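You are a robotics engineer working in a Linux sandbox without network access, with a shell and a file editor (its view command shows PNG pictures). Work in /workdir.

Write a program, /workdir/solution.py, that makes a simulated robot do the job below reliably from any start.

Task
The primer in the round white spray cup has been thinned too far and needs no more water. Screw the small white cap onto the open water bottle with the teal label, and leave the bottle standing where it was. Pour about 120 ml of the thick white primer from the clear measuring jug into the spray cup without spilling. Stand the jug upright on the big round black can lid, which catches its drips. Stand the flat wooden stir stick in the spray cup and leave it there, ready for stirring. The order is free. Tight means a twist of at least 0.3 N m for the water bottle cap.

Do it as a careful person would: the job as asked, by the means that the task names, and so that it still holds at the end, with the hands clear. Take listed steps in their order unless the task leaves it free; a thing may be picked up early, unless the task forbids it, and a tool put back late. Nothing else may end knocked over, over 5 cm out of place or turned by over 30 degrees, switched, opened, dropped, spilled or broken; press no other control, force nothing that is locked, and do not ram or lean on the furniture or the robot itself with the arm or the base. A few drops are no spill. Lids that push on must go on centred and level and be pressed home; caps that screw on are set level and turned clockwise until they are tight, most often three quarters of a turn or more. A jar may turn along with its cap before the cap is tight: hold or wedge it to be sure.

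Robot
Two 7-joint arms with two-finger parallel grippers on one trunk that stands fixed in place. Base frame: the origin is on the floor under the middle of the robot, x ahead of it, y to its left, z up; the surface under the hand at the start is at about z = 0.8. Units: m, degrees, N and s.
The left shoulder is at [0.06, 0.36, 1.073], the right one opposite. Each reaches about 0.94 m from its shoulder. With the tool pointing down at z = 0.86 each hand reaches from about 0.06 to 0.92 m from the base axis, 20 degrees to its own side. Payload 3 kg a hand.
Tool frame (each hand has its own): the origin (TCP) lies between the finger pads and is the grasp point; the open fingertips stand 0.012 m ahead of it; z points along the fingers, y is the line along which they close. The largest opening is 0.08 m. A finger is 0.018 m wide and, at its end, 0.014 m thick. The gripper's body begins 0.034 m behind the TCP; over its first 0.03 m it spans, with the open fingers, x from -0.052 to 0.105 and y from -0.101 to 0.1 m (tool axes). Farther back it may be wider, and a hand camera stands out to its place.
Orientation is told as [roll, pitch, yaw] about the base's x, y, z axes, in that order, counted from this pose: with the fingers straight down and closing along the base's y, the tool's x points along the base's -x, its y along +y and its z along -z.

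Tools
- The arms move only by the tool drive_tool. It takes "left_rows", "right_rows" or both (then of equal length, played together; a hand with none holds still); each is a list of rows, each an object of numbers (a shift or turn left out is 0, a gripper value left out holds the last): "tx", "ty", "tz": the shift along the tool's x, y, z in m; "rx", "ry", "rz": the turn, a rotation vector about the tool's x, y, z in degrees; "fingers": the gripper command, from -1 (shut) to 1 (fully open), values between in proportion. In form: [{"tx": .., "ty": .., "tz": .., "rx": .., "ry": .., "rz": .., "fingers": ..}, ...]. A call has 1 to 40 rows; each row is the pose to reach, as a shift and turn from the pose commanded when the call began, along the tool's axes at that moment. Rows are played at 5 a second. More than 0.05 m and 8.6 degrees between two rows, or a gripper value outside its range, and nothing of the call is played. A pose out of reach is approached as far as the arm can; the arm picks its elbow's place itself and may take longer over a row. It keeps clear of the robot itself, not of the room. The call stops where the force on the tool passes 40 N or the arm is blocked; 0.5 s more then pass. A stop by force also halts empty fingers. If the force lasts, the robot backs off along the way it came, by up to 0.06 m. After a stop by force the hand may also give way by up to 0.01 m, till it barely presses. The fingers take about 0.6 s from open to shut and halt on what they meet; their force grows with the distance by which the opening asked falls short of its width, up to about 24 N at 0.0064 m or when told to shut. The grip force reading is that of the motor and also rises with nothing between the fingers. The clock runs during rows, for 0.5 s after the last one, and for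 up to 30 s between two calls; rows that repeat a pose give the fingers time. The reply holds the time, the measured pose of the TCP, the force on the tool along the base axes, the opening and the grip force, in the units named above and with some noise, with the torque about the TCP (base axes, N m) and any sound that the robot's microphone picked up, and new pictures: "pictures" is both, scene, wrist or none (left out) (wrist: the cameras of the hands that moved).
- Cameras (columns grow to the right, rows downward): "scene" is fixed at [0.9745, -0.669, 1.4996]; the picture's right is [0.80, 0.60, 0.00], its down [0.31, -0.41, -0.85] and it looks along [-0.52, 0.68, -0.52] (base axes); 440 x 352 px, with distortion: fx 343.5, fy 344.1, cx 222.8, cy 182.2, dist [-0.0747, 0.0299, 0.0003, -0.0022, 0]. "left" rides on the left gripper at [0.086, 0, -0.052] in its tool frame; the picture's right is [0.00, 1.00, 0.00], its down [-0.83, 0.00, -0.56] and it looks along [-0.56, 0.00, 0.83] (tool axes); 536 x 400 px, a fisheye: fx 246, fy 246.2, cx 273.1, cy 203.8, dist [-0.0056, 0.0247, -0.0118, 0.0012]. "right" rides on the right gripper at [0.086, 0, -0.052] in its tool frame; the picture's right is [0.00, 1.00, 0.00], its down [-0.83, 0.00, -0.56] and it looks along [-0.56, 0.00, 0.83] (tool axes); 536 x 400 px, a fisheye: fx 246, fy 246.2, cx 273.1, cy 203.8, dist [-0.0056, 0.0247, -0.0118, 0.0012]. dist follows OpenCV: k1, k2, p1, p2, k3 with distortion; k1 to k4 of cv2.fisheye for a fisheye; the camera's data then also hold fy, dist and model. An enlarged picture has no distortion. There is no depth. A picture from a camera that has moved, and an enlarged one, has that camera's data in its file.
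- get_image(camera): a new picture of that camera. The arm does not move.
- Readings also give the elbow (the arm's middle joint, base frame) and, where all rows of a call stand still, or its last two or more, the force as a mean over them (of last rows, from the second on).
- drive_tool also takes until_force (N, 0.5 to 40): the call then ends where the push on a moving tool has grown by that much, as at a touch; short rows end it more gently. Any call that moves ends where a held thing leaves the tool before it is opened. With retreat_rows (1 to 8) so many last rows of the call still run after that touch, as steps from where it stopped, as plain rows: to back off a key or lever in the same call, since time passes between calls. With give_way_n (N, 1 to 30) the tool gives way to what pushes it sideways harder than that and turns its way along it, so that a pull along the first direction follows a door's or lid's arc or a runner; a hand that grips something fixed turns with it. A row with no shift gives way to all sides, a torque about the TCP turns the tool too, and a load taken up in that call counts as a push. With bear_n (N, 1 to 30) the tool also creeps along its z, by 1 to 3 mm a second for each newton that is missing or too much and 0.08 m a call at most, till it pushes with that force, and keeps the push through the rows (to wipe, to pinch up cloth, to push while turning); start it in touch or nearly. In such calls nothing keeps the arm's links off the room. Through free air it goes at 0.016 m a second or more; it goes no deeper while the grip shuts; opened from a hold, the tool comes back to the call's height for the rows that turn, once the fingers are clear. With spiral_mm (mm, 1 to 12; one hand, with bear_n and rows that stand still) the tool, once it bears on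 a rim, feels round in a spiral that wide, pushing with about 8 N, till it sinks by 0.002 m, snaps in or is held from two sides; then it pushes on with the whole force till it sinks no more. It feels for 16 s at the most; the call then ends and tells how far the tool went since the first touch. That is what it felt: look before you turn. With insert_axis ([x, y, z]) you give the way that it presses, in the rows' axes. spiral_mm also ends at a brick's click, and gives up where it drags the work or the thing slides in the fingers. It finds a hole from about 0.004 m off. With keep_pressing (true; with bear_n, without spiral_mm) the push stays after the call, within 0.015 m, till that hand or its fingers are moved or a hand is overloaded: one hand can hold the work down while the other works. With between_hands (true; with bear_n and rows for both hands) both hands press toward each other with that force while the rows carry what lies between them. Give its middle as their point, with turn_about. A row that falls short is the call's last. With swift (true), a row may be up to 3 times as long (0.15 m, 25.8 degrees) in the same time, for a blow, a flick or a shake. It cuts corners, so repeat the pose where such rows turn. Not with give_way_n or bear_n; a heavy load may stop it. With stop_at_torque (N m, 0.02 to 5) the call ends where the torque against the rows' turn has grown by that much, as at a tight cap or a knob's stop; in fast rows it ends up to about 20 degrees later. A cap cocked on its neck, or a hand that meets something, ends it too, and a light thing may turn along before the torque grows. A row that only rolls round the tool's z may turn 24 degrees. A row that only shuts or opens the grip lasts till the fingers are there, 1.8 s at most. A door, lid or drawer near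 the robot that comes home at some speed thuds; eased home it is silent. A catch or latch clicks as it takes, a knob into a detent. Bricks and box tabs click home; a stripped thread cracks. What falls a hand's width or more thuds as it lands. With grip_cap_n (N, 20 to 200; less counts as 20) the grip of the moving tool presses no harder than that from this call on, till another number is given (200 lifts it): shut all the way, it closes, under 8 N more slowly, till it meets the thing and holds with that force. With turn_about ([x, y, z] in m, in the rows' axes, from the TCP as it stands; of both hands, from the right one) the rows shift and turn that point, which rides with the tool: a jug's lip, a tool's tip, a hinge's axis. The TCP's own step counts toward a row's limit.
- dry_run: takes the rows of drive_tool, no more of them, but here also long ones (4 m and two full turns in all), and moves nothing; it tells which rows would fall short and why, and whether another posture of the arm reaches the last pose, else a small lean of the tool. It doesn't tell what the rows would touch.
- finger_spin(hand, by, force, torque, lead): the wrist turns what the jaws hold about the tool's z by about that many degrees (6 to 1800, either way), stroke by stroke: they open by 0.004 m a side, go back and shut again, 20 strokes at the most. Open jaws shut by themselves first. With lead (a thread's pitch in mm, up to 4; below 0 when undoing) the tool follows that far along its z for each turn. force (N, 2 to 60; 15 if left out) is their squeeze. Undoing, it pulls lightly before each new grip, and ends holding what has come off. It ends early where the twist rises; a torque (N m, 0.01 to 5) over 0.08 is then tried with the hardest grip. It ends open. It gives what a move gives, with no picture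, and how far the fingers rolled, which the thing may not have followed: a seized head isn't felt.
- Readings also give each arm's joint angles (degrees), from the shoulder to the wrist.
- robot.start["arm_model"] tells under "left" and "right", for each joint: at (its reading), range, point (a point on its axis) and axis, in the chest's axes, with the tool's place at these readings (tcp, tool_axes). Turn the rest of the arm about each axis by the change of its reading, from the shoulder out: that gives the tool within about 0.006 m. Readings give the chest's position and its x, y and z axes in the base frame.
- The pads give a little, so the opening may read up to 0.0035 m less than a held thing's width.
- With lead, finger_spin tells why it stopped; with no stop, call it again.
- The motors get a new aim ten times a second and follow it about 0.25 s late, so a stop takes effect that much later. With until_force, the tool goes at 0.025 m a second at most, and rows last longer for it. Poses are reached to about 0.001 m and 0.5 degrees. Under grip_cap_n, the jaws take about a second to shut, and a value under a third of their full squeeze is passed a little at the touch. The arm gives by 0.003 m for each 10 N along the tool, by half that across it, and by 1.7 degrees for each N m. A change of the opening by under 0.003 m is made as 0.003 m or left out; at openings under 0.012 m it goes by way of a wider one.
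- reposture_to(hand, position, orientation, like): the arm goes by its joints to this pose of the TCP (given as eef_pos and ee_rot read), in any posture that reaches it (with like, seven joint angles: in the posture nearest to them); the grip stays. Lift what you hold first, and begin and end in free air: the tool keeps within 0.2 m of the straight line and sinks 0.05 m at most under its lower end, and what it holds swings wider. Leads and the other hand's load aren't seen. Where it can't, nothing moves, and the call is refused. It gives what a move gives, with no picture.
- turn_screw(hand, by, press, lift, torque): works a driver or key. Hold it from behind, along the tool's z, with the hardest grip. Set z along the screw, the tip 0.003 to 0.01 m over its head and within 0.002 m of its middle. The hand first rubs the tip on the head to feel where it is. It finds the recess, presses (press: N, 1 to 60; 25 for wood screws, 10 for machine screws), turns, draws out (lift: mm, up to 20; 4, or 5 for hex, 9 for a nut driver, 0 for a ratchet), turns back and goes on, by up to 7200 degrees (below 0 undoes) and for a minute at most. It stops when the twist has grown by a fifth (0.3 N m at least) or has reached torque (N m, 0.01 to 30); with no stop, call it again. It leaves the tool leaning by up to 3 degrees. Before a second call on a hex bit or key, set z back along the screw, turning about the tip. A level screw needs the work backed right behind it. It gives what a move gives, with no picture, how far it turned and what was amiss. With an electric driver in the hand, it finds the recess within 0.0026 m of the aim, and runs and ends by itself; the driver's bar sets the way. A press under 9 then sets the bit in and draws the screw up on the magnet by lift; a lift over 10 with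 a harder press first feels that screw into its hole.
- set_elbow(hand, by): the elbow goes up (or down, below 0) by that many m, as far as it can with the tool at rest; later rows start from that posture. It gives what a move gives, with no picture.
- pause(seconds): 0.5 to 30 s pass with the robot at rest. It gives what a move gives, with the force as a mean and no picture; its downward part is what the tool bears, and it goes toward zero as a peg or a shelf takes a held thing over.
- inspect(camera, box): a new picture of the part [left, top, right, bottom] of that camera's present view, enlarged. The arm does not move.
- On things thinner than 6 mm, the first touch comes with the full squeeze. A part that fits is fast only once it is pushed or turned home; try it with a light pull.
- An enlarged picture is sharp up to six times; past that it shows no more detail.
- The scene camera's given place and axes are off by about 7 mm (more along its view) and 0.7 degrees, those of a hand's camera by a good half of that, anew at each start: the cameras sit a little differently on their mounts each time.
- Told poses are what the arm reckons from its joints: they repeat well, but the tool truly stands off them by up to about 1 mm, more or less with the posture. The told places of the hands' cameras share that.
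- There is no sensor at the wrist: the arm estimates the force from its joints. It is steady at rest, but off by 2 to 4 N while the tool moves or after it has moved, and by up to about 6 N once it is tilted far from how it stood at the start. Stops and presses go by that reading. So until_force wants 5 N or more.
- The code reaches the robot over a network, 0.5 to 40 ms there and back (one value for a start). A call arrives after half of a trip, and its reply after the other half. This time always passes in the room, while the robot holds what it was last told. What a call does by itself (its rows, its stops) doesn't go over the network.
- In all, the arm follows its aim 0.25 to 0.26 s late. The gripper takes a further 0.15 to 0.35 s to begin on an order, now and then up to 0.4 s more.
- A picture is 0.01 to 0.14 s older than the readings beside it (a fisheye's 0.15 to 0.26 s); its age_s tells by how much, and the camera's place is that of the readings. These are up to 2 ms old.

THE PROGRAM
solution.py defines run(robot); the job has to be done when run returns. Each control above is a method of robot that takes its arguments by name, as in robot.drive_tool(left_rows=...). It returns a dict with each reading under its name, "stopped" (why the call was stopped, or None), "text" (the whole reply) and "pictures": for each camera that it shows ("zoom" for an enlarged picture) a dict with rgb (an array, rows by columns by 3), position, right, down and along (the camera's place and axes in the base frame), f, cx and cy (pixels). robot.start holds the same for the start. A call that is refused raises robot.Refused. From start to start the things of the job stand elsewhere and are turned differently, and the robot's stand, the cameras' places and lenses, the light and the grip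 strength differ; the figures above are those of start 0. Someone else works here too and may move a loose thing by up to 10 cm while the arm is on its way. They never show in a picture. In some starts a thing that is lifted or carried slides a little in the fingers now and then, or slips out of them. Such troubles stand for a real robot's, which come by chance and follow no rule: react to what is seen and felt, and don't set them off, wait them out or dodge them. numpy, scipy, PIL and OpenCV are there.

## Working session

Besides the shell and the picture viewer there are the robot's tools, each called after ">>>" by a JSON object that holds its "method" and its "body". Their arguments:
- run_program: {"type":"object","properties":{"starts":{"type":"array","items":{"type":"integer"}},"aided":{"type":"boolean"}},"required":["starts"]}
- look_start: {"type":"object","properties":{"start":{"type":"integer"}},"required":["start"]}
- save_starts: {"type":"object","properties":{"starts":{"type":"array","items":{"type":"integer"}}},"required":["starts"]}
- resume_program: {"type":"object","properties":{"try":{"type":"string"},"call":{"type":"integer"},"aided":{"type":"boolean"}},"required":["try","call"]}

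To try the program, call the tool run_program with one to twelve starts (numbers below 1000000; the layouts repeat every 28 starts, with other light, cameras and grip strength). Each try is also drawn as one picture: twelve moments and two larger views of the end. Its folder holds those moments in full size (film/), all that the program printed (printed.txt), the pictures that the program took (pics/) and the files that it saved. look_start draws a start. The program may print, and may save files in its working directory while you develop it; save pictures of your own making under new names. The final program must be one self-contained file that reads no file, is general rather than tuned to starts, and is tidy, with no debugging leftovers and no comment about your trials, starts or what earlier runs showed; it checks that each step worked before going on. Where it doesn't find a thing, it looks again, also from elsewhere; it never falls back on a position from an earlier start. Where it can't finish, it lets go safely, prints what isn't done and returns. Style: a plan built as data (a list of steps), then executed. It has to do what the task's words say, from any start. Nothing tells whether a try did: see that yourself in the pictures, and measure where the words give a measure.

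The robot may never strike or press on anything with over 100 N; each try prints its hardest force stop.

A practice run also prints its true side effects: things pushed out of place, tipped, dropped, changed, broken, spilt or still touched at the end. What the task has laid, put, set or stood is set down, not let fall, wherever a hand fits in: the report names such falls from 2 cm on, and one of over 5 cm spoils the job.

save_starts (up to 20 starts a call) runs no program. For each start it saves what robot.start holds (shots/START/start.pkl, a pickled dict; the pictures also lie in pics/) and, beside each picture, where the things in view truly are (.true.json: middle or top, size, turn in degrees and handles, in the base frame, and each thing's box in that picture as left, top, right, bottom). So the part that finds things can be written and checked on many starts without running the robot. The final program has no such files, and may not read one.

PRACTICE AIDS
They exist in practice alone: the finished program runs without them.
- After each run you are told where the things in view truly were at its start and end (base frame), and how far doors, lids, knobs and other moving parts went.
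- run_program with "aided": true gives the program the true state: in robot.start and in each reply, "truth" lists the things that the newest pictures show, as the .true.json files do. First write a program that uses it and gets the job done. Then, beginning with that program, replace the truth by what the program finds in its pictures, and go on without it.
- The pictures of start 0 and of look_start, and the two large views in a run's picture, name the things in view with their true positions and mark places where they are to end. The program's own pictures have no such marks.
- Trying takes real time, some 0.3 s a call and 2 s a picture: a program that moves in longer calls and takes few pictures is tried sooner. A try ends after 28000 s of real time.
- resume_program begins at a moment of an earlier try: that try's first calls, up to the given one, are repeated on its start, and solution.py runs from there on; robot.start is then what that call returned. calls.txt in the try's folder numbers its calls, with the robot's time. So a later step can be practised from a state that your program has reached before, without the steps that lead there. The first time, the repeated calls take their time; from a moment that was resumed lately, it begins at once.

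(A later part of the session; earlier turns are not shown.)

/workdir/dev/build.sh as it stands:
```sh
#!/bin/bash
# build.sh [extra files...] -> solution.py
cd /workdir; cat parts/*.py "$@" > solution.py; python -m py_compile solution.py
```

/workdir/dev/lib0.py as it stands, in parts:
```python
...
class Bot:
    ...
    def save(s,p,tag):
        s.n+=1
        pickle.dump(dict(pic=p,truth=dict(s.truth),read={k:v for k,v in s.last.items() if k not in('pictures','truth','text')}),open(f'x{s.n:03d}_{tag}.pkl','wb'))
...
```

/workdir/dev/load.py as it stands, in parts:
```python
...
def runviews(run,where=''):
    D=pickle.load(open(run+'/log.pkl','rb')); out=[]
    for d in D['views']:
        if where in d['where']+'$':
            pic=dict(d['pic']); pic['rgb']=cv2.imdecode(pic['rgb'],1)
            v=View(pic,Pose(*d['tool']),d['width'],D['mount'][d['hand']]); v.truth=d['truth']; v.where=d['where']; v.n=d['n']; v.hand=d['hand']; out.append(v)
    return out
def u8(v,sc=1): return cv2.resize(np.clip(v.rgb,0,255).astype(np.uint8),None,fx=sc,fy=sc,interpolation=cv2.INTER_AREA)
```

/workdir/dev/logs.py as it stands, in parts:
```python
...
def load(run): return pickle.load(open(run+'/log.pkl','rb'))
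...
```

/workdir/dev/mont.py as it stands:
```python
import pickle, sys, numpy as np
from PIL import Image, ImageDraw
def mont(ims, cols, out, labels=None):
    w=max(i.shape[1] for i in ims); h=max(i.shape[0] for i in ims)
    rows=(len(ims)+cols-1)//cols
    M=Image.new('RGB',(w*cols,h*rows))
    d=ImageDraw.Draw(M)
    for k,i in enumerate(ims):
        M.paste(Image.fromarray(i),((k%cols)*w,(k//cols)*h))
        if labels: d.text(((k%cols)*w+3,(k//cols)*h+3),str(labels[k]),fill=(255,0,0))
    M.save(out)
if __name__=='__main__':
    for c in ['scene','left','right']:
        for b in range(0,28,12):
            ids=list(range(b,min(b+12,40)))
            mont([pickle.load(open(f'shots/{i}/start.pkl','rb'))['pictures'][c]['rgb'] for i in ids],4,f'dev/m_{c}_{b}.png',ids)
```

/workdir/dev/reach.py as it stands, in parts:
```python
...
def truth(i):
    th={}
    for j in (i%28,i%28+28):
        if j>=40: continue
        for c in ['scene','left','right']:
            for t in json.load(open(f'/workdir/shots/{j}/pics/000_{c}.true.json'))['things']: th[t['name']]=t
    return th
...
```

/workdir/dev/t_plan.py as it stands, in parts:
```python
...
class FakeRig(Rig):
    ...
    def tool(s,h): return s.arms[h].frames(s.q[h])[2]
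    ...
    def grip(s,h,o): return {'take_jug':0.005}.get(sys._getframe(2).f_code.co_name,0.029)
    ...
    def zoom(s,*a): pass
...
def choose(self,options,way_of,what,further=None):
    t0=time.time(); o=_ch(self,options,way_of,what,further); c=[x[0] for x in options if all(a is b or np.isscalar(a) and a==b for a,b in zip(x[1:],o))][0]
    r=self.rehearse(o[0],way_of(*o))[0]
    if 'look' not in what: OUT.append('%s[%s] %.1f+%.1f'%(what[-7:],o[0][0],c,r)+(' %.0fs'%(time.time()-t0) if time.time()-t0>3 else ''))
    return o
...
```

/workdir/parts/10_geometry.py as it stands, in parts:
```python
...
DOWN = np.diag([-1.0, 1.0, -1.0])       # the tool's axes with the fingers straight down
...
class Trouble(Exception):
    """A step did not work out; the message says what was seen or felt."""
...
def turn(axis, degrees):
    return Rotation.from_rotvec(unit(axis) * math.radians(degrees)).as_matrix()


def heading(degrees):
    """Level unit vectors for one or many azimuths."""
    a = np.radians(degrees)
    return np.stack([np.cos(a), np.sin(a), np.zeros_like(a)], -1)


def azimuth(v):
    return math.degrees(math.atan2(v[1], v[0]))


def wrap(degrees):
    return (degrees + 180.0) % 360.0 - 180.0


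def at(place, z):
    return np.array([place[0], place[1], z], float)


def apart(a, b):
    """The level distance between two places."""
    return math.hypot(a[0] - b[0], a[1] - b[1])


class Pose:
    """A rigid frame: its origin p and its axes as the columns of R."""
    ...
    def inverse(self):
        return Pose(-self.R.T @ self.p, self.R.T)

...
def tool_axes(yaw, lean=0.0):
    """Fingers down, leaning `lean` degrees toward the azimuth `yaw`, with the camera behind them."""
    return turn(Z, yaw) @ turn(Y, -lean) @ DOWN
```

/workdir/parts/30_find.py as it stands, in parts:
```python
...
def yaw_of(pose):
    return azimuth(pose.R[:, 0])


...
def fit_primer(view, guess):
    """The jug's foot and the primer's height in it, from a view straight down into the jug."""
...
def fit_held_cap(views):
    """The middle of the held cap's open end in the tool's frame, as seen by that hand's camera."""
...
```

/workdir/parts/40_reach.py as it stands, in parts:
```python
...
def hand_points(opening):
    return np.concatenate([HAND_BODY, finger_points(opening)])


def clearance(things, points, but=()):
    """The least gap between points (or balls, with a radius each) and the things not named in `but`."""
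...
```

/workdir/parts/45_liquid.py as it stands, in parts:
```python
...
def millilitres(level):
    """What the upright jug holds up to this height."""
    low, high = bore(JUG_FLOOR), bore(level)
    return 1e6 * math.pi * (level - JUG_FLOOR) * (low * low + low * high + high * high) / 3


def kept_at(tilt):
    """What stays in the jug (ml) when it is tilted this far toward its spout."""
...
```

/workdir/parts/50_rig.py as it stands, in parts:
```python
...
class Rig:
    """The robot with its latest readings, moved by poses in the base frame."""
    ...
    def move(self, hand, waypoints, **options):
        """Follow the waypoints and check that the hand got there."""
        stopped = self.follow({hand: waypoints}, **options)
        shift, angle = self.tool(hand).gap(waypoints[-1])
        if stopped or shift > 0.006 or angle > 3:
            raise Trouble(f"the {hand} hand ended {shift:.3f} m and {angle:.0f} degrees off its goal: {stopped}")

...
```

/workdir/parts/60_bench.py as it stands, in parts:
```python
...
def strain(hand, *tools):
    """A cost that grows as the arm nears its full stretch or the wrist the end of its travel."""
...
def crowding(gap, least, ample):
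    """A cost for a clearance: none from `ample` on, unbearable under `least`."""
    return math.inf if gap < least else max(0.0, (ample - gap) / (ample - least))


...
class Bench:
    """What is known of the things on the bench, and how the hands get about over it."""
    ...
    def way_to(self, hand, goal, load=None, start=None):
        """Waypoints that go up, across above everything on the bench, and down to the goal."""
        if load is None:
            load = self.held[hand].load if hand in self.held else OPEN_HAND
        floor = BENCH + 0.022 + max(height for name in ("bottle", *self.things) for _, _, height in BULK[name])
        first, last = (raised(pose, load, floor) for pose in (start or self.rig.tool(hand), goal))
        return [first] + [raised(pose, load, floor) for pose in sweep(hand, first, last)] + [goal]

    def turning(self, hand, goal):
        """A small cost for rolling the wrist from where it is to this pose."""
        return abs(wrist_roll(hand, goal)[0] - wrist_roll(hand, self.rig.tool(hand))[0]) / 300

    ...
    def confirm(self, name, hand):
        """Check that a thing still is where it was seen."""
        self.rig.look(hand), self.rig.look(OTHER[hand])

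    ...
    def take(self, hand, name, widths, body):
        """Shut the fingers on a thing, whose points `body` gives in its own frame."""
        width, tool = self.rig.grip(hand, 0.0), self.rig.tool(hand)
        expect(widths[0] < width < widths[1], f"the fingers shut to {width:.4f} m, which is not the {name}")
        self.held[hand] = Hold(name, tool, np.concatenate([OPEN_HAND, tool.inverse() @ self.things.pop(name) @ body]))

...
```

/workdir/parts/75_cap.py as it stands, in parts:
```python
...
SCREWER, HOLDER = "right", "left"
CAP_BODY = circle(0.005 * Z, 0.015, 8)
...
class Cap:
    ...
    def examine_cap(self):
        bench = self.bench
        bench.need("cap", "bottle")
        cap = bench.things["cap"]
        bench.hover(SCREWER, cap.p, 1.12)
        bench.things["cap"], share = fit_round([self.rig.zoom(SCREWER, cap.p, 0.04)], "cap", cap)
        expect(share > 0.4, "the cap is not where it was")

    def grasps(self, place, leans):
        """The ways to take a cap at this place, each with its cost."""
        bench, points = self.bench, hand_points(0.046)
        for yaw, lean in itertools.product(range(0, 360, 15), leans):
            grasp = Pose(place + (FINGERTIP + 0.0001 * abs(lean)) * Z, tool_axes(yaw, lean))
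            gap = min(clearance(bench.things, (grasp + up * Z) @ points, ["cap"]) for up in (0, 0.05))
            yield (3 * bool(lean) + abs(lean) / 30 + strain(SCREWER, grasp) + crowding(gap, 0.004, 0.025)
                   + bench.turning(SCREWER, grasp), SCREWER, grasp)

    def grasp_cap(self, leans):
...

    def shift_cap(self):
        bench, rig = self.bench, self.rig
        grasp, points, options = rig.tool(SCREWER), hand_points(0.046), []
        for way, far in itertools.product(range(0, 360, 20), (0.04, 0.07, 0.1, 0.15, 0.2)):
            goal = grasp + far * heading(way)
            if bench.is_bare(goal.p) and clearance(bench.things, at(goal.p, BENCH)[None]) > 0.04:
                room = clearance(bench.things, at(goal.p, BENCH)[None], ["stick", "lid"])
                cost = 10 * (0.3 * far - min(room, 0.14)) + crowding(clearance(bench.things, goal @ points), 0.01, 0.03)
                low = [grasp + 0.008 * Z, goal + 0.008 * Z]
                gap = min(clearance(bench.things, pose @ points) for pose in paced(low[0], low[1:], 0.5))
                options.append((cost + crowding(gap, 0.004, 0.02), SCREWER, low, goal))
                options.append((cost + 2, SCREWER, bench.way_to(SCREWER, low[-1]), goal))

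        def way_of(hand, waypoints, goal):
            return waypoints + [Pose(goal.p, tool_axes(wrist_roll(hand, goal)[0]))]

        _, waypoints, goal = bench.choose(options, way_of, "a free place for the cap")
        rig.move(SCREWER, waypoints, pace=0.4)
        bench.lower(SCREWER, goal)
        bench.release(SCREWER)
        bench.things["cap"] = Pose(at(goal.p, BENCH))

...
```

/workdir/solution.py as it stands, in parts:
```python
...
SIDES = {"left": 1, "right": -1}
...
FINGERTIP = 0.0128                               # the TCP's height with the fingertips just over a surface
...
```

```bash
cd /workdir && python - <<'EOF'
p='/workdir/parts/75_cap.py'; s=open(p).read()
old=s[s.index("    def grasps(self, place, leans):"):s.index("    def shift_cap(self):")]
new='''    def grasp_cap(self):
        bench, rig = self.bench, self.rig
        self.examine_cap()
        cap, points, options = bench.things["cap"], hand_points(0.046), []
        for yaw, lean in itertools.product(range(0, 360, 15), (0, 8, -8, 15, -15, -25)):
            grasp = Pose(cap.p + (FINGERTIP + 0.0001 * abs(lean)) * Z, tool_axes(yaw, lean))
            gap = min(clearance(bench.things, (grasp + up * Z) @ points, ["cap"]) for up in (0, 0.05))
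            options.append((3 * bool(lean) + abs(lean) / 30 + strain(SCREWER, grasp) + crowding(gap, 0.004, 0.025)
                            + bench.turning(SCREWER, grasp), SCREWER, grasp, lean))
        _, grasp, lean = bench.choose(options, lambda hand, grasp, _: bench.way_to(hand, grasp), "the cap")
        rig.move(SCREWER, bench.way_to(SCREWER, grasp + 0.03 * Z), opening=0.046)
        rig.zoom(SCREWER, cap.p, 0.04)
        bench.confirm("cap", SCREWER)
        rig.move(SCREWER, [grasp], pace=0.15, until_force=8)
        bench.take(SCREWER, "cap", (0.026, 0.033), CAP_BODY)
        return lean

    def take_cap(self):
        """Take the cap with the fingers straight down; where the bottle is in the way, shift the cap first."""
        for _ in range(3):
            if not self.grasp_cap():
                self.offset, share = fit_held_cap([self.rig.zoom(SCREWER, self.rig.tool(SCREWER) @ (0.008 * Z), 0.025)])
                return
            self.shift_cap()
        raise Trouble("there is no room to take the cap level")

'''
s=s.replace(old,new); open(p,'w').write(s)
EOF
cat > dev/hooks.py <<'EOF'


# ---- dev hooks: log calls, truth and pictures
import pickle as _pk, sys as _sys, time as _time
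np.set_printoptions(precision=4, suppress=True, linewidth=200)
_NM={'cup':'spray cup','jug':'measuring jug','cap':'water bottle cap','lid':'primer can lid','bottle':'water bottle','can':'primer can','stick':'stir stick'}
_T={}; _LOG=[]; _VIEWS=[]; _TXT=[]; _OBJ={}
def _tpose(n):
    t=_T.get(_NM.get(n))
    if t is None: return None
    c=at(t['centre'],0.8)
    if n=='jug': return Pose(c-0.0145*heading(t['yaw']),turn(Z,t['yaw']+180))
    if n=='stick': return Pose(c+0.1525*heading(t['yaw']),turn(Z,t['yaw']+180))
    return Pose(c)
def _stack():
    f=_sys._getframe(2); out=[]
    while f is not None:
        if isinstance(f.f_locals.get('self'),(Bench,Primer,Cap,Stick)) and len(f.f_code.co_name)>1 and not f.f_code.co_name.startswith(('_','<')): out.append(f.f_code.co_name)
        f=f.f_back
    return '/'.join(out[::-1])
def say(*a): _TXT.append(' '.join(str(x) for x in a))
_print=print
def print(*a): _print(*a); say('PRINT',*a)
_call=Rig.call
def _logged(self,name,**a):
    t0=_time.time(); r=_call(self,name,**a); dt=_time.time()-t0; where=_stack(); s=self.state; n=len(_LOG)+1
    held={x.name:h for h,x in _OBJ['bench'].held.items()} if hasattr(_OBJ.get('bench'),'held') else {}; notes=[]
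    for t in r.get('truth') or []:
        k=[k for k,v in _NM.items() if v==t['name']]; old=_T.get(t['name'])
        if k and old and k[0] not in held and (np.linalg.norm(np.subtract(old['centre'],t['centre']))>0.004 or abs(wrap(old['yaw']-t['yaw']))>8):
            notes.append('  MOVED %s %s y%s -> %s y%s t%s'%(k[0],old['centre'],old['yaw'],t['centre'],t['yaw'],t['tilt']))
        if k and k[0] in held and k[0]!='bottle' and name=='drive_tool':
            notes.append('  inhand %s %s t%s'%(k[0],np.round(1000*(self.tool(held[k[0]]).inverse()@np.array(t['centre']))).astype(int),t['tilt']))
        _T[t['name']]=dict(t)
    _LOG.append(dict(name=name,where=where,args={k:(v if 'rows' not in k else len(v)) for k,v in a.items()},truth={k:dict(v) for k,v in _T.items()},fresh=[t['name'] for t in r.get('truth') or []],
        read={k:v for k,v in r.items() if k not in('pictures','truth')}))
    hs=[h for h in SIDES if h+'_rows' in a or a.get('hand')==h]
    if name=='dry_run':
        if any('fall short' in k for k in r): say(n,where,'DRY FAIL',r['text'][:160].replace('\n',' '))
    elif hs:
        h=hs[0]; say(n,'%.0fs'%s['clock'],where,h[0],np.array(s[h+'_eef_pos']),'w',s[h+'_width'],'F',s[h+'_ft_force'],'q',np.round(s[h+'_joint angles']).astype(int),('STOP '+r['stopped'][:110]) if r['stopped'] else '',('HEARD %s'%r['heard']) if r.get('heard') else '')
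        if name=='finger_spin': say('   ',{k:v for k,v in r.items() if not k.startswith(('left_','right_','chest','text','truth','pictures'))},r['left_grasp_force'])
    for x in notes: say(x)
    return r
Rig.call=_logged
_view=Rig.view
def _kept(self,hand,picture):
    v=_view(self,hand,picture)
    _VIEWS.append(dict(n=len(_LOG),where=_stack(),hand=hand,pic={k:(cv2.imencode('.png',x)[1] if k=='rgb' else x) for k,x in picture.items()},tool=(v.tool.p,v.tool.R),width=v.opening,truth={k:dict(t) for k,t in _T.items()},
        things={k:(p.p,p.R) for k,p in _OBJ['bench'].things.items()},held={h:(x.name,x.grasp.p,x.grasp.R) for h,x in _OBJ['bench'].held.items()}))
    return v
Rig.view=_kept
def _report(cls,name):
    f=getattr(cls,name)
    def g(self,*a,**k):
        r=f(self,*a,**k); o=[]
        for n,p in _OBJ['bench'].things.items():
            t=_tpose(n)
            if name=='survey' or n in name or (n,name)==('bottle','examine_neck'):
                o.append(('%s %+.1f,%+.1f'%(n,*(1000*(p.p-t.p)[:2]))+(' %+.1fdeg'%wrap(yaw_of(p)-yaw_of(t)) if n in('jug','stick') else '')) if t else '%s %s'%(n,p.p[:2].round(3)))
        say('  =',name,*o,('full %.0f left %.0f poured %.0f tilt %.1f'%(self.full,self.left,self.full-self.left,getattr(self,'tilt',0)) if 'jug' in name else '')); return r
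    setattr(cls,name,g)
for _c in (Bench,Primer,Cap,Stick):
    for _n in [n for n in vars(_c) if n.startswith(('examine','survey'))]: _report(_c,_n)
_init=Bench.__init__
def _keep(self,robot):
    _OBJ['bench']=self; _init(self,robot)
    for t in robot.start.get('truth') or []: _T[t['name']]=dict(t)
Bench.__init__=_keep
_run=run
def run(robot):
    t0=_time.time()
    try: _run(robot)
    except Exception:
        import traceback; print(traceback.format_exc()[-900:])
    finally:
        open('log.txt','w').write('\n'.join(_TXT)+'\n')
        _pk.dump(dict(log=_LOG,views=_VIEWS,mount=_OBJ['bench'].rig.mount),open('log.pkl','wb'))
        _print('calls',len(_LOG),'clock',_OBJ['bench'].rig.state['clock'],'real %.0f'%(_time.time()-t0))
EOF
cat > dev/x2.py <<'EOF'

_conf=Bench.confirm
def _confirm(self,name,hand):
    _conf(self,name,hand)
    t=_tpose(name)
    if t is not None and apart(t.p,self.things[name].p)>0.012:
        raise Trouble('(aided) %s moved'%name)
Bench.confirm=_confirm
EOF
OMP_NUM_THREADS=1 python dev/t_plan.py 19 && dev/build.sh dev/hooks.py dev/x2.py
```

```text
19 pour[l] 0.5+0.0 | the lid[l] 0.0+0.0 | the cap[r] 5.0+1.5 | the cap[r] -1.0+0.2 | the cap[r] 4.2+0.0 | the cap[r] -1.1+0.0 | the cap[r] 0.0+0.0 | rp |  bottle[l] 0.1+0.0 | e stick[l] 0.2+0.0 4s
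```

>>> {"method": "run_program", "body": {"starts": [12,13,15,16,17,18,19,20,22,23,24,25], "aided": true}}

```text
start 12: the program ran to its end; ended at 282 s after 120 calls; force stops 0; side effects: none; picture: runs/012_start12/film.png
truly, at the start (base frame, m): water bottle middle [0.513, -0.024, 0.899], turned 78.0 degrees; measuring jug middle [0.518, 0.155, 0.872], turned -102.0 degrees; spray cup middle [0.724, 0.257, 0.86], turned -153.0 degrees; primer can lid middle [0.53, 0.38, 0.804], turned -90.0 degrees; stir stick middle [0.42, 0.05, 0.802], turned -90.0 degrees; water bottle cap middle [0.52, -0.15, 0.805], turned -90.0 degrees
truly, at the end (base frame, m): water bottle middle [0.512, -0.024, 0.899], turned 75.0 degrees; measuring jug middle [0.537, 0.368, 0.881], turned -53.0 degrees; spray cup middle [0.724, 0.255, 0.86], turned -154.0 degrees; primer can lid middle [0.53, 0.38, 0.804], turned -90.0 degrees; stir stick middle [0.755, 0.267, 0.956], turned -159.0 degrees
calls 120 clock 281.6 real 1854

start 13: the program ran to its end; ended at 281 s after 122 calls; force stops 0; side effects: none; picture: runs/012_start13/film.png
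truly, at the start (base frame, m): water bottle middle [0.385, -0.052, 0.899], turned 130.0 degrees; measuring jug middle [0.386, 0.103, 0.872], turned -89.0 degrees; spray cup middle [0.815, 0.058, 0.86], turned 122.0 degrees; primer can lid middle [0.38, 0.33, 0.804], turned -90.0 degrees; stir stick middle [0.245, -0.087, 0.802], turned -76.0 degrees; water bottle cap middle [0.37, -0.2, 0.805], turned -90.0 degrees
truly, at the end (base frame, m): water bottle middle [0.384, -0.052, 0.899], turned 123.0 degrees; measuring jug middle [0.396, 0.329, 0.881], turned 0.0 degrees; spray cup middle [0.815, 0.058, 0.86], turned 122.0 degrees; primer can lid middle [0.38, 0.33, 0.804], turned -90.0 degrees; stir stick middle [0.851, 0.063, 0.93], turned -172.0 degrees
truly, parts that move: gun battery latch turns from 0 (shut) to 45 (open) degrees: -0 at the start, -0 to -0 on the way, -0 at the end; primer can bail turns from 127 (shut) to 0 (open) degrees: 127 at the start, 127 to 127 on the way, 127 at the end
calls 122 clock 280.6 real 1580

start 15: the program ran to its end; ended at 420 s after 177 calls; force stops 0; side effects: none; picture: runs/012_start15/film.png
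truly, at the start (base frame, m): water bottle middle [0.367, -0.234, 0.899], turned 145.0 degrees; measuring jug middle [0.47, -0.003, 0.872], turned -106.0 degrees; spray cup middle [0.752, -0.111, 0.86], turned 142.0 degrees; primer can lid middle [0.48, 0.33, 0.804], turned -90.0 degrees; stir stick middle [0.37, 0.0, 0.802], turned -90.0 degrees; water bottle cap middle [0.47, -0.2, 0.805], turned -90.0 degrees
truly, at the end (base frame, m): water bottle middle [0.368, -0.232, 0.899], turned 147.0 degrees; measuring jug middle [0.483, 0.315, 0.881], turned -91.0 degrees; spray cup middle [0.752, -0.111, 0.86], turned 142.0 degrees; primer can lid middle [0.48, 0.33, 0.804], turned -90.0 degrees; stir stick middle [0.37, 0.0, 0.802], turned -90.0 degrees; water bottle cap middle [0.368, -0.232, 0.997], turned 13.0 degrees
truly, parts that move: primer can bail turns from 127 (shut) to 0 (open) degrees: 127 at the start, 127 to 127 on the way, 127 at the end
stand the stir stick in the spray cup: no hand finds a way to stand the stick
stand the stir stick in the spray cup: no hand finds a way to stand the stick
stand the stir stick in the spray cup: no hand finds a way to stand the stick
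stand the stir stick in the spray cup: no hand finds a way to stand the stick
not done: stand the stir stick in the spray cup
calls 177 clock 419.6 real 2390

start 16: the program ran to its end; ended at 398 s after 183 calls; force stops 0; side effects: none; picture: runs/012_start16/film.png
truly, at the start (base frame, m): water bottle middle [0.397, -0.43, 0.899], turned 91.0 degrees; measuring jug middle [0.51, -0.035, 0.872], turned -90.0 degrees; spray cup middle [0.875, -0.22, 0.86], turned -2.0 degrees; primer can lid middle [0.48, 0.18, 0.804], turned -90.0 degrees; stir stick middle [0.353, -0.01, 0.802], turned -89.0 degrees; water bottle cap middle [0.47, -0.35, 0.805], turned -90.0 degrees
truly, at the end (base frame, m): water bottle middle [0.398, -0.43, 0.899], turned 94.0 degrees; measuring jug middle [0.487, 0.166, 0.881], turned -60.0 degrees; spray cup middle [0.875, -0.22, 0.86], turned -2.0 degrees; primer can lid middle [0.48, 0.18, 0.804], turned -90.0 degrees; stir stick middle [0.85, -0.243, 0.956], turned 41.0 degrees; water bottle cap middle [0.398, -0.43, 0.997], turned -48.0 degrees; gun battery latch middle [0.646, 0.67, 1.032], turned to -0.0 degrees (shut 0.0, open 45.0); gun battery middle [0.706, 0.664, 1.031], turned -6.0 degrees
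truly, parts that move: gun battery latch turns from 0 (shut) to 45 (open) degrees: -0 at the start, -0 to -0 on the way, -0 at the end; primer can bail turns from 127 (shut) to 0 (open) degrees: 127 at the start, 127 to 127 on the way, 127 at the end
calls 183 clock 397.5 real 2260

start 17: the program ran to its end; ended at 351 s after 159 calls; force stops 0; side effects: none; picture: runs/012_start17/film.png
truly, at the start (base frame, m): water bottle middle [0.338, -0.131, 0.899], turned -163.0 degrees; measuring jug middle [0.41, 0.115, 0.872], turned -90.0 degrees; spray cup middle [0.64, 0.207, 0.86], turned -167.0 degrees; primer can lid middle [0.38, 0.33, 0.804], turned -90.0 degrees; stir stick middle [0.245, 0.035, 0.802], turned 87.0 degrees
truly, at the end (base frame, m): water bottle middle [0.337, -0.13, 0.899], turned -166.0 degrees; measuring jug middle [0.388, 0.317, 0.881], turned -61.0 degrees; spray cup middle [0.64, 0.207, 0.86], turned -167.0 degrees; primer can lid middle [0.38, 0.33, 0.804], turned -90.0 degrees; stir stick middle [0.677, 0.203, 0.93], turned 176.0 degrees; gun battery latch middle [0.546, 0.82, 1.032], turned to -0.0 degrees (shut 0.0, open 45.0); gun battery middle [0.606, 0.814, 1.031], turned -6.0 degrees
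truly, parts that move: primer can bail turns from 127 (shut) to 0 (open) degrees: 127 at the start, 127 to 127 on the way, 127 at the end; gun battery latch turns from 0 (shut) to 45 (open) degrees: -0 at the start, -0 to -0 on the way, -0 at the end
stand the stir stick in the spray cup: the left hand ended 0.001 m and 0 degrees off its goal: stopped in row 7 (left hand): the force on the tool changed by as much as was asked; the commanded pose now lies on the row's line, as far along as the tool got
calls 159 clock 351.3 real 1858

start 18: the program ran to its end; ended at 284 s after 124 calls; force stops 0; side effects: none; picture: runs/012_start18/film.png
truly, at the start (base frame, m): water bottle middle [0.397, -0.136, 0.899], turned 12.0 degrees; measuring jug middle [0.41, 0.015, 0.872], turned -90.0 degrees; spray cup middle [0.634, -0.271, 0.86], turned 139.0 degrees; primer can lid middle [0.38, 0.23, 0.804], turned -90.0 degrees; stir stick middle [0.232, -0.102, 0.802], turned 88.0 degrees
truly, at the end (base frame, m): water bottle middle [0.395, -0.138, 0.899], turned 11.0 degrees; measuring jug middle [0.39, 0.22, 0.881], turned -53.0 degrees; spray cup middle [0.634, -0.271, 0.86], turned 140.0 degrees; primer can lid middle [0.38, 0.23, 0.804], turned -90.0 degrees; stir stick middle [0.644, -0.231, 0.934], turned -103.0 degrees
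truly, parts that move: gun battery latch turns from 0 (shut) to 45 (open) degrees: -0 at the start, -0 to -0 on the way, -0 at the end; primer can bail turns from 127 (shut) to 0 (open) degrees: 127 at the start, 127 to 127 on the way, 127 at the end
calls 124 clock 284.2 real 1860

start 19: the program ran to its end; ended at 466 s after 211 calls; force stops 0; side effects: none; picture: runs/012_start19/film.png
truly, at the start (base frame, m): water bottle middle [0.477, -0.379, 0.899], turned -157.0 degrees; measuring jug middle [0.474, -0.023, 0.872], turned -99.0 degrees; spray cup middle [0.677, 0.136, 0.86], turned 170.0 degrees; primer can lid middle [0.48, 0.23, 0.804], turned -90.0 degrees; stir stick middle [0.37, -0.1, 0.802], turned -90.0 degrees; water bottle cap middle [0.47, -0.3, 0.805], turned -90.0 degrees; paint can key middle [0.884, 0.171, 0.803], turned -51.0 degrees
truly, at the end (base frame, m): water bottle middle [0.476, -0.379, 0.899], turned -156.0 degrees; measuring jug middle [0.486, 0.218, 0.881], turned -76.0 degrees; spray cup middle [0.677, 0.136, 0.86], turned 170.0 degrees; primer can lid middle [0.48, 0.23, 0.804], turned -90.0 degrees; stir stick middle [0.714, 0.143, 0.931], turned -168.0 degrees; water bottle cap middle [0.476, -0.379, 0.997], turned 131.0 degrees
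truly, parts that move: gun battery latch turns from 0 (shut) to 45 (open) degrees: -0 at the start, -0 to -0 on the way, -0 at the end
screw the cap onto the water bottle: no hand finds a way to a free place for the cap
screw the cap onto the water bottle: no hand finds a way to a free place for the cap
stand the stir stick in the spray cup: (aided) stick moved
calls 211 clock 465.6 real 1950

start 20: the program ran to its end; ended at 313 s after 138 calls; force stops 1, the hardest at 40 N; side effects: none; picture: runs/012_start20/film.png
truly, at the start (base frame, m): water bottle middle [0.408, -0.128, 0.899], turned 128.0 degrees; measuring jug middle [0.395, 0.058, 0.872], turned -82.0 degrees; spray cup middle [0.64, 0.093, 0.86], turned -10.0 degrees; primer can lid middle [0.38, 0.33, 0.804], turned -90.0 degrees; stir stick middle [0.261, 0.049, 0.802], turned 76.0 degrees; water bottle cap middle [0.37, -0.2, 0.805], turned -90.0 degrees
truly, at the end (base frame, m): water bottle middle [0.407, -0.125, 0.899], turned 125.0 degrees; measuring jug middle [0.386, 0.319, 0.881], turned -76.0 degrees; spray cup middle [0.64, 0.092, 0.86], turned -10.0 degrees; primer can lid middle [0.38, 0.33, 0.804], turned -90.0 degrees; stir stick middle [0.651, 0.128, 0.931], turned -108.0 degrees
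truly, parts that move: primer can bail turns from 127 (shut) to 0 (open) degrees: 127 at the start, 127 to 127 on the way, 127 at the end; gun battery latch turns from 0 (shut) to 45 (open) degrees: -0 at the start, -0 to -0 on the way, -0 at the end
calls 138 clock 313.1 real 1790

start 22: the program ran to its end; ended at 293 s after 124 calls; force stops 0; side effects: none; picture: runs/012_start22/film.png
truly, at the start (base frame, m): water bottle middle [0.517, -0.073, 0.899], turned 46.0 degrees; measuring jug middle [0.526, 0.109, 0.872], turned 109.0 degrees; spray cup middle [0.729, 0.075, 0.86], turned 151.0 degrees; primer can lid middle [0.53, 0.33, 0.804], turned -90.0 degrees; stir stick middle [0.385, -0.221, 0.802], turned -77.0 degrees; water bottle cap middle [0.52, -0.2, 0.805], turned -90.0 degrees
truly, at the end (base frame, m): water bottle middle [0.517, -0.073, 0.899], turned 52.0 degrees; measuring jug middle [0.54, 0.32, 0.881], turned -42.0 degrees; spray cup middle [0.73, 0.073, 0.86], turned 152.0 degrees; primer can lid middle [0.53, 0.33, 0.804], turned -90.0 degrees; stir stick middle [0.761, 0.077, 0.957], turned -173.0 degrees
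calls 124 clock 293.0 real 1820

start 23: the program ran to its end; ended at 320 s after 143 calls; force stops 0; side effects: none; picture: runs/012_start23/film.png
truly, at the start (base frame, m): water bottle middle [0.49, -0.032, 0.899], turned 132.0 degrees; measuring jug middle [0.46, 0.149, 0.872], turned -87.0 degrees; spray cup middle [0.797, 0.135, 0.86], turned -150.0 degrees; primer can lid middle [0.48, 0.38, 0.804], turned -90.0 degrees; stir stick middle [0.37, 0.05, 0.802], turned -90.0 degrees; water bottle cap middle [0.47, -0.15, 0.805], turned -90.0 degrees
truly, at the end (base frame, m): water bottle middle [0.489, -0.031, 0.899], turned 132.0 degrees; measuring jug middle [0.482, 0.368, 0.881], turned -53.0 degrees; spray cup middle [0.797, 0.135, 0.86], turned -150.0 degrees; primer can lid middle [0.479, 0.38, 0.804], turned -90.0 degrees; stir stick middle [0.833, 0.141, 0.93], turned -169.0 degrees
truly, parts that move: primer can bail turns from 127 (shut) to 0 (open) degrees: 127 at the start, 127 to 127 on the way, 127 at the end
stand the stir stick in the spray cup: the left hand ended 0.521 m and 110 degrees off its goal: stopped in row 3 (left hand): the held thing left the tool; the commanded pose is now the measured one
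calls 143 clock 319.5 real 1736

start 24: the program ran to its end; ended at 381 s after 190 calls; force stops 0; side effects: none; picture: runs/012_start24/film.png
truly, at the start (base frame, m): water bottle middle [0.338, -0.202, 0.899], turned 15.0 degrees; measuring jug middle [0.425, 0.104, 0.872], turned -66.0 degrees; spray cup middle [0.82, 0.089, 0.86], turned -149.0 degrees; primer can lid middle [0.43, 0.33, 0.804], turned -90.0 degrees; stir stick middle [0.264, -0.05, 0.802], turned -90.0 degrees
truly, at the end (base frame, m): water bottle middle [0.338, -0.202, 0.899], turned 15.0 degrees; measuring jug middle [0.445, 0.337, 0.881], turned 17.0 degrees; spray cup middle [0.82, 0.088, 0.86], turned -148.0 degrees; primer can lid middle [0.43, 0.33, 0.804], turned -90.0 degrees; stir stick middle [0.825, 0.124, 0.93], turned -97.0 degrees
truly, parts that move: primer can bail turns from 127 (shut) to 0 (open) degrees: 127 at the start, 127 to 127 on the way, 127 at the end; gun battery latch turns from 0 (shut) to 45 (open) degrees: -0 at the start, -0 to -0 on the way, -0 at the end
screw the cap onto the water bottle: the right hand ended 0.015 m and 0 degrees off its goal: stopped in row 4 (right hand): the arm was blocked; the commanded pose is now the measured one
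screw the cap onto the water bottle: the right hand ended 0.024 m and 0 degrees off its goal: stopped in row 3 (right hand): the arm was blocked; the commanded pose is now the measured one
screw the cap onto the water bottle: the right hand ended 0.017 m and 0 degrees off its goal: stopped in row 4 (right hand): the arm was blocked; the commanded pose is now the measured one
screw the cap onto the water bottle: the right hand ended 0.024 m and 0 degrees off its goal: stopped in row 3 (right hand): the arm was blocked; the commanded pose is now the measured one
not done: screw the cap onto the water bottle
calls 190 clock 380.6 real 1847

start 25: the program ran to its end; ended at 324 s after 140 calls; force stops 0; side effects: none; picture: runs/012_start25/film.png
truly, at the start (base frame, m): water bottle middle [0.53, -0.219, 0.899], turned 71.0 degrees; measuring jug middle [0.56, 0.015, 0.872], turned -90.0 degrees; spray cup middle [0.832, -0.184, 0.86], turned 169.0 degrees; primer can lid middle [0.53, 0.23, 0.804], turned -90.0 degrees; stir stick middle [0.376, -0.014, 0.802], turned 93.0 degrees; water bottle cap middle [0.52, -0.3, 0.805], turned -90.0 degrees
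truly, at the end (base frame, m): water bottle middle [0.528, -0.22, 0.899], turned 74.0 degrees; measuring jug middle [0.543, 0.222, 0.881], turned -38.0 degrees; spray cup middle [0.833, -0.185, 0.86], turned 169.0 degrees; primer can lid middle [0.53, 0.23, 0.804], turned -90.0 degrees; stir stick middle [0.837, -0.149, 0.93], turned -95.0 degrees; water bottle cap middle [0.528, -0.22, 0.997], turned 22.0 degrees; gun battery latch middle [0.696, 0.72, 1.032], turned to -0.0 degrees (shut 0.0, open 45.0)
truly, parts that move: gun battery latch turns from 0 (shut) to 45 (open) degrees: -0 at the start, -0 to -0 on the way, -0 at the end
calls 140 clock 323.9 real 2271
```

```bash
cd /workdir && for d in runs/012_*; do echo "== $d"; grep -h "= examine_jug" $d/log.txt | sed 's/  = examine_jug//' | tr '\n' ';'; echo; grep -h "^  cap " $d/log.txt | cut -c1-260; grep -h "fingers rolled" $d/log.txt | cut -c1-200; grep -h MOVED $d/log.txt | grep -v "MOVED stick.*0.9[0-9]*\] y" | cut -c1-150;  done
```

```text
== runs/012_start12
 jug +1.3,-0.5 -1.0deg full 408 left 408 poured 0 tilt 0.0; jug +1.0,-0.1 +1.0deg full 408 left 271 poured 138 tilt 64.3;
  cap [-0.3 -0.1 12.2] [-0.8  0.3 12.6] 0.82 [-1.5  0.4 14.2] 0.8 [-1.4  0.6 14.2] 1.0 touch [-0.2  0.2  6.2] spiral [ 1.2 -0.6  1. ] stopped in row 3 (right hand): it sank and bears again, or is held from two sides; the commanded pose is now the measured one
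    {'stopped': 'the twist at the wrist rose to the torque asked for', 'clock': 207.0, 'fingers rolled': 264.0, 'strokes': 5} 19.2
  MOVED cap [0.513, -0.024, 0.999] y31.0 -> [0.513, -0.024, 0.997] y120.0 t0
== runs/012_start13
 jug +0.1,+0.9 -1.0deg full 392 left 392 poured 0 tilt 0.0; jug -1.1,+0.0 +1.0deg full 392 left 264 poured 128 tilt 65.1;
  cap [-1.6  1.  13.7] [-1.2  0.6 13.7] 0.78 [-1.9  0.7 13.7] 0.76 [-2.1  1.  13.6] 0.89 touch [0.2 0.1 5.2] spiral [-1.9 -2.6  0.2] stopped in row 3 (right hand): it sank and bears again, or is held from two sides; the commanded pose is now the measured one
    {'stopped': 'the twist at the wrist rose to the torque asked for', 'clock': 206.5, 'fingers rolled': 270.0, 'strokes': 5} 22.6
  MOVED cap [0.383, -0.052, 0.999] y-30.0 -> [0.384, -0.052, 0.997] y55.0 t0
== runs/012_start15
 jug -0.4,+2.0 +0.0deg full 332 left 332 poured 0 tilt 0.0; jug -0.9,+2.9 +0.0deg full 332 left 213 poured 119 tilt 68.3;
  cap [-0.7 -0.2 13.1] [-0.9  0.4 13.5] 0.79 [-0.6  0.1 13.5] 0.73 [-0.3 -0.3 13.3] 0.88 touch [-0.7  0.7  0.3] spiral [-1.   2.2  0.2] None
    {'stopped': 'the twist at the wrist rose to the torque asked for', 'clock': 243.4, 'fingers rolled': 251.0, 'strokes': 4} 30.6
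  MOVED cap [0.368, -0.233, 0.999] y-87.0 -> [0.367, -0.234, 0.997] y12.0 t1
== runs/012_start16
 jug -0.0,+0.9 +0.0deg full 296 left 296 poured 0 tilt 0.0; jug +0.1,+0.1 +0.0deg full 296 left 194 poured 102 tilt 70.3; jug -0.2,+0.3 +0.0deg full 296 left 192 poured 104 tilt 70.3; jug -0.4,+0.7 +1.0deg full 296 left 178 poured 118 tilt 70.3;
  cap [-1.1  0.1 12.4] [-0.1  0.2 12.7] 0.5 [-0.8  0.3 12.7] 0.49 [-0.7  0.4 12.6] 0.48 touch [ 1.   0.1 -0.7] spiral [ 1.5 -1.7 -0.8] None
    {'stopped': 'the twist at the wrist rose to the torque asked for', 'clock': 330.2, 'fingers rolled': 251.0, 'strokes': 4} 27.0
  MOVED cap [0.398, -0.432, 0.999] y-148.0 -> [0.398, -0.43, 0.997] y-48.0 t0
== runs/012_start17
 jug +1.2,+2.1 -1.0deg full 363 left 363 poured 0 tilt 0.0; jug +0.8,+1.4 +0.0deg full 363 left 229 poured 134 tilt 66.6;
  cap [-0.4  0.1 13. ] [ 0.   0.1 12.7] 0.67 [-0.5  1.  13.6] 0.41 [-0.1  1.  13.2] 0.69 touch [ 0.4 -0.7  4.7] spiral [ 0.4  0.2 -0.8] None
    {'stopped': 'the twist at the wrist rose to the torque asked for', 'clock': 225.0, 'fingers rolled': 244.0, 'strokes': 4} 24.2
  MOVED cap [0.337, -0.13, 0.999] y37.0 -> [0.337, -0.13, 0.997] y133.0 t0
== runs/012_start18
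 jug +1.2,+0.6 +0.0deg full 318 left 318 poured 0 tilt 0.0; jug +1.2,+0.5 +1.0deg full 318 left 197 poured 121 tilt 69.0;
  cap [ 0.4  0.6 12.1] [ 0.1  0.4 12.8] 0.72 [ 0.2  0.8 12.7] 0.83 [ 0.2  0.8 12.7] 0.96 touch [-0.3  0.5 -0.7] spiral [ 0.1 -0.5 -0.7] None
    {'stopped': 'the twist at the wrist rose to the torque asked for', 'clock': 216.6, 'fingers rolled': 270.0, 'strokes': 4} 25.6
  MOVED jug [0.41, 0.015, 0.872] y-90.0 -> [0.415, 0.015, 0.873] y-96.0 t0
  MOVED cap [0.398, -0.137, 0.999] y-50.0 -> [0.398, -0.135, 0.997] y44.0 t1
== runs/012_start19
 jug -0.6,-0.1 +0.0deg full 349 left 349 poured 0 tilt 0.0; jug +0.8,-0.8 +0.0deg full 349 left 215 poured 134 tilt 67.3;
  cap [-1.4 -0.5 12.2] [-0.6 -0.1 12.3] 0.5 [-0.6  0.5 12.4] 0.49 [ 0.5  0.3 11. ] 0.54 touch [ 0.4 -0.2 -0.5] spiral [ 4.1 -1.9 -0.7] None
    {'stopped': 'the twist at the wrist rose to the torque asked for', 'clock': 334.2, 'fingers rolled': 251.0, 'strokes': 4} 23.6
  MOVED cap [0.479, -0.379, 0.999] y42.0 -> [0.476, -0.379, 0.997] y131.0 t0
  MOVED stick [0.37, -0.1, 0.802] y-90.0 -> [0.37, -0.187, 0.802] y-90.0 t0
== runs/012_start20
 jug +0.2,+0.1 +0.0deg full 304 left 304 poured 0 tilt 0.0; jug +0.4,-0.9 +0.0deg full 304 left 181 poured 123 tilt 69.8;
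  cap [ 0.1  0.5 13.5] [-0.4  0.2 15. ] 0.45 [-0.9  0.4 14.6] 0.66 [ 0.5  0.9 13.5] 0.91 touch [-0.2  0.8  0.2] spiral [-1.1  0.9  0.7] None
    {'stopped': 'the twist at the wrist rose to the torque asked for', 'clock': 245.0, 'stops so far': '1, the hardest at 40 N', 'fingers rolled': 270.0, 'strokes': 5} 19.7
  MOVED cap [0.407, -0.127, 0.999] y-87.0 -> [0.407, -0.129, 0.997] y4.0 t1
  MOVED cap [0.407, -0.129, 0.997] y3.0 -> [0.407, -0.125, 0.997] y3.0 t0
== runs/012_start22
 jug -0.4,-1.0 +1.0deg full 371 left 371 poured 0 tilt 0.0; jug -1.6,-1.3 -1.0deg full 371 left 230 poured 142 tilt 66.2;
  cap [-1.5  0.3 12.5] [-1.8  0.3 13.6] 0.83 [-2.   0.3 13.8] 1.0 [-2.   0.1 14.1] 1.0 touch [-0.5  0.2  1. ] spiral [-0.8  0.4  0.8] None
    {'stopped': 'the twist at the wrist rose to the torque asked for', 'clock': 216.6, 'fingers rolled': 211.0, 'strokes': 3} 25.6
  MOVED cap [0.517, -0.073, 0.999] y26.0 -> [0.518, -0.073, 0.997] y125.0 t0
== runs/012_start23
 jug +0.5,-0.3 -1.0deg full 362 left 362 poured 0 tilt 0.0; jug +1.2,+0.0 +0.0deg full 362 left 235 poured 126 tilt 66.7;
  cap [-0.5 -0.  12.6] [-0.2 -0.1 12.5] 0.88 [-2.1  0.5 18.2] 0.64 [-3.   0.1 19.2] 0.62 touch [0.5 0.3 9.6] spiral [ 5.3 -0.5  4.7] None
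    {'stopped': 'the twist at the wrist rose to the torque asked for', 'clock': 197.4, 'fingers rolled': 253.0, 'strokes': 4} 19.2
  MOVED cap [0.494, -0.032, 0.999] y-47.0 -> [0.491, -0.033, 0.997] y48.0 t1
== runs/012_start24
 jug -0.2,-2.0 +0.0deg full 320 left 320 poured 0 tilt 0.0; jug +0.7,-1.3 +0.0deg full 320 left 193 poured 127 tilt 68.9;
== runs/012_start25
 jug -0.1,-0.4 +0.0deg full 297 left 297 poured 0 tilt 0.0; jug -0.2,-0.8 +1.0deg full 297 left 187 poured 110 tilt 70.2;
  cap [-1.   0.2 12.2] [-0.1  0.4 12. ] 0.65 [-1.4  0.4 15.9] 0.67 [-1.   0.2 15.2] 0.58 touch [-0.4 -0.   7.2] spiral [2.2 0.1 2.1] None
    {'stopped': 'the twist at the wrist rose to the torque asked for', 'clock': 257.1, 'fingers rolled': 246.0, 'strokes': 5} 25.0
  MOVED cap [0.531, -0.218, 0.999] y-69.0 -> [0.53, -0.217, 0.997] y22.0 t1
```

```bash
cd /workdir && cat > dev/t_pour.py <<'EOF'
exec(open('/workdir/dev/load.py').read())
def tool_of(r,h): return Pose(r[h+'_eef_pos'],Rotation.from_euler('xyz',r[h+'_ee_rot'],degrees=True).as_matrix()@DOWN)
if __name__=='__main__':
 for run in sorted(sum([glob.glob('runs/'+a+'*') for a in sys.argv[1:]],[])):
    D=pickle.load(open(run+'/log.pkl','rb')); L=D['log']
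    V=runviews(run,'examine_jug$'); lv=[]
    for v in V:
        t=v.truth['measuring jug']; foot=at(np.array(t['centre'])-0.0145*heading(t['yaw']),0.808 if t['centre'][2]>0.877 else 0.8)
        f,h,q=fit_primer(v,Pose(foot)); lv.append((v.hand[0],millilitres(h),q))
    k=0
    for i,c in enumerate(L):
        if c['name']=='pause' and c['args']['seconds']>=10:
            d=[x for x in D['views'] if x['n']>i and x['held']][0]; hand=list(d['held'])[0]; _,gp,gR=d['held'][hand]
            d0=[x for x in D['views'] if x['n']<i and 'jug' in x['things']][-1]; grip=Pose(*d0['things']['jug']).inverse()@Pose(gp,gR)
            jug=tool_of(c['read'],hand)@grip.inverse(); tilt=np.degrees(np.arccos(jug.R[2,2])); t=c['truth']['measuring jug']
            side=np.degrees(np.arcsin(jug.R[2,1]))
            cen=jug.inverse()@np.array(t['centre'])
            print(run[5:],hand[0],'around %.0f lean %.0f'%(wrap(azimuth(grip.p)-180),np.degrees(np.arcsin(grip.R[2,0]))),'tilt meas %.2f true %s'%(tilt,t['tilt']),'c',np.round(1000*(cen-[-0.0145,0,0.0725]),1),
               '%s %.0f(%.2f) -> %s %.0f(%.2f)'%(*lv[k],*lv[k+1]),'excess %.0f'%(kept_at(tilt)-lv[k+1][1]),'F',c['read'][hand+'_grasp_force'],c['read'][hand+'_width']); k+=1
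EOF
python dev/t_pour.py 012_
```

```text
012_start12 l around -26 lean 0 tilt meas 64.75 true 64 c [ 0.6  1.7 -5.8] l 408(1.00) -> l 271(1.00) excess 19 F 32.4 0.003
012_start13 l around -26 lean -22 tilt meas 65.35 true 65 c [-2.5  0.3  0.2] l 391(1.00) -> l 263(1.00) excess 14 F 35.7 0.0046
012_start15 r around 26 lean -22 tilt meas 68.50 true 68 c [-1.2 -1.2 -0.3] l 332(0.95) -> l 213(1.00) excess 4 F 40.7 0.0047
012_start16 r around -26 lean -22 tilt meas 70.37 true 70 c [-1.1  0.6 -0.4] r 296(1.00) -> l 194(1.00) excess -10 F 28.6 0.0049
012_start16 r around -27 lean -22 tilt meas 70.50 true 70 c [-0.9  0.5  1.1] l 194(1.00) -> l 192(1.00) excess -10 F 29.1 0.0046
012_start17 l around 26 lean 0 tilt meas 66.89 true 67 c [-1.1  0.4 -1.1] l 363(1.00) -> l 229(1.00) excess 18 F 42.6 0.0044
012_start18 r around 27 lean 0 tilt meas 69.22 true 69 c [-0.6 -2.1 -0.5] l 318(1.00) -> l 197(1.00) excess 7 F 42.2 0.0028
012_start19 l around 26 lean 0 tilt meas 67.95 true 68 c [-0.5 -1.1  0.2] r 349(1.00) -> l 215(1.00) excess 12 F 27.3 0.0043
012_start20 l around 26 lean -0 tilt meas 69.86 true 70 c [-0.8 -1.4 -0. ] l 304(1.00) -> l 181(1.00) excess 12 F 31.0 0.0045
012_start22 l around -26 lean 0 tilt meas 66.75 true 67 c [-2.3  1.5 -0.4] l 371(1.00) -> l 230(1.00) excess 21 F 42.5 0.0046
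012_start23 l around -25 lean -12 tilt meas 67.04 true 67 c [ 0.2 -0.1 -3.1] l 362(1.00) -> l 235(1.00) excess 9 F 29.3 0.0047
012_start24 l around 26 lean -22 tilt meas 69.38 true 69 c [-0.9 -0.7 -0.1] l 320(1.00) -> l 193(0.99) excess 8 F 28.8 0.005
012_start25 r around -26 lean -12 tilt meas 70.64 true 70 c [-0.7  1.7 -1. ] l 297(1.00) -> l 188(1.00) excess -8 F 45.2 0.0042
```

```bash
cd /workdir && cat > dev/t_b.py <<'EOF'
exec(open('/workdir/dev/load.py').read())
ims=[]
for s in (12,15,22):
    run=f'runs/012_start{s}'
    a=runviews(run,'take_jug$')[-1]; b=runviews(run,'stand_jug/confirm')[0]; c=runviews(run,'tip_jug$')
    ims+= [u8(a),u8(b),u8(c[3])]
    print([ (v.hand,v.rgb.shape) for v in c])
Image.fromarray(np.vstack([np.hstack(ims[i:i+3]) for i in (0,3,6)])).resize((1340,1000)).save('dev/v.png')
EOF
python dev/t_b.py
```

```text
[('right', (536, 536, 3)), ('left', (400, 536, 3)), ('right', (536, 536, 3)), ('left', (400, 536, 3)), ('right', (536, 536, 3))]
[('left', (536, 536, 3)), ('right', (400, 536, 3)), ('left', (536, 536, 3)), ('right', (400, 536, 3)), ('left', (536, 536, 3))]
[('right', (536, 536, 3)), ('left', (400, 536, 3)), ('right', (536, 536, 3)), ('left', (400, 536, 3)), ('right', (536, 536, 3))]
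```

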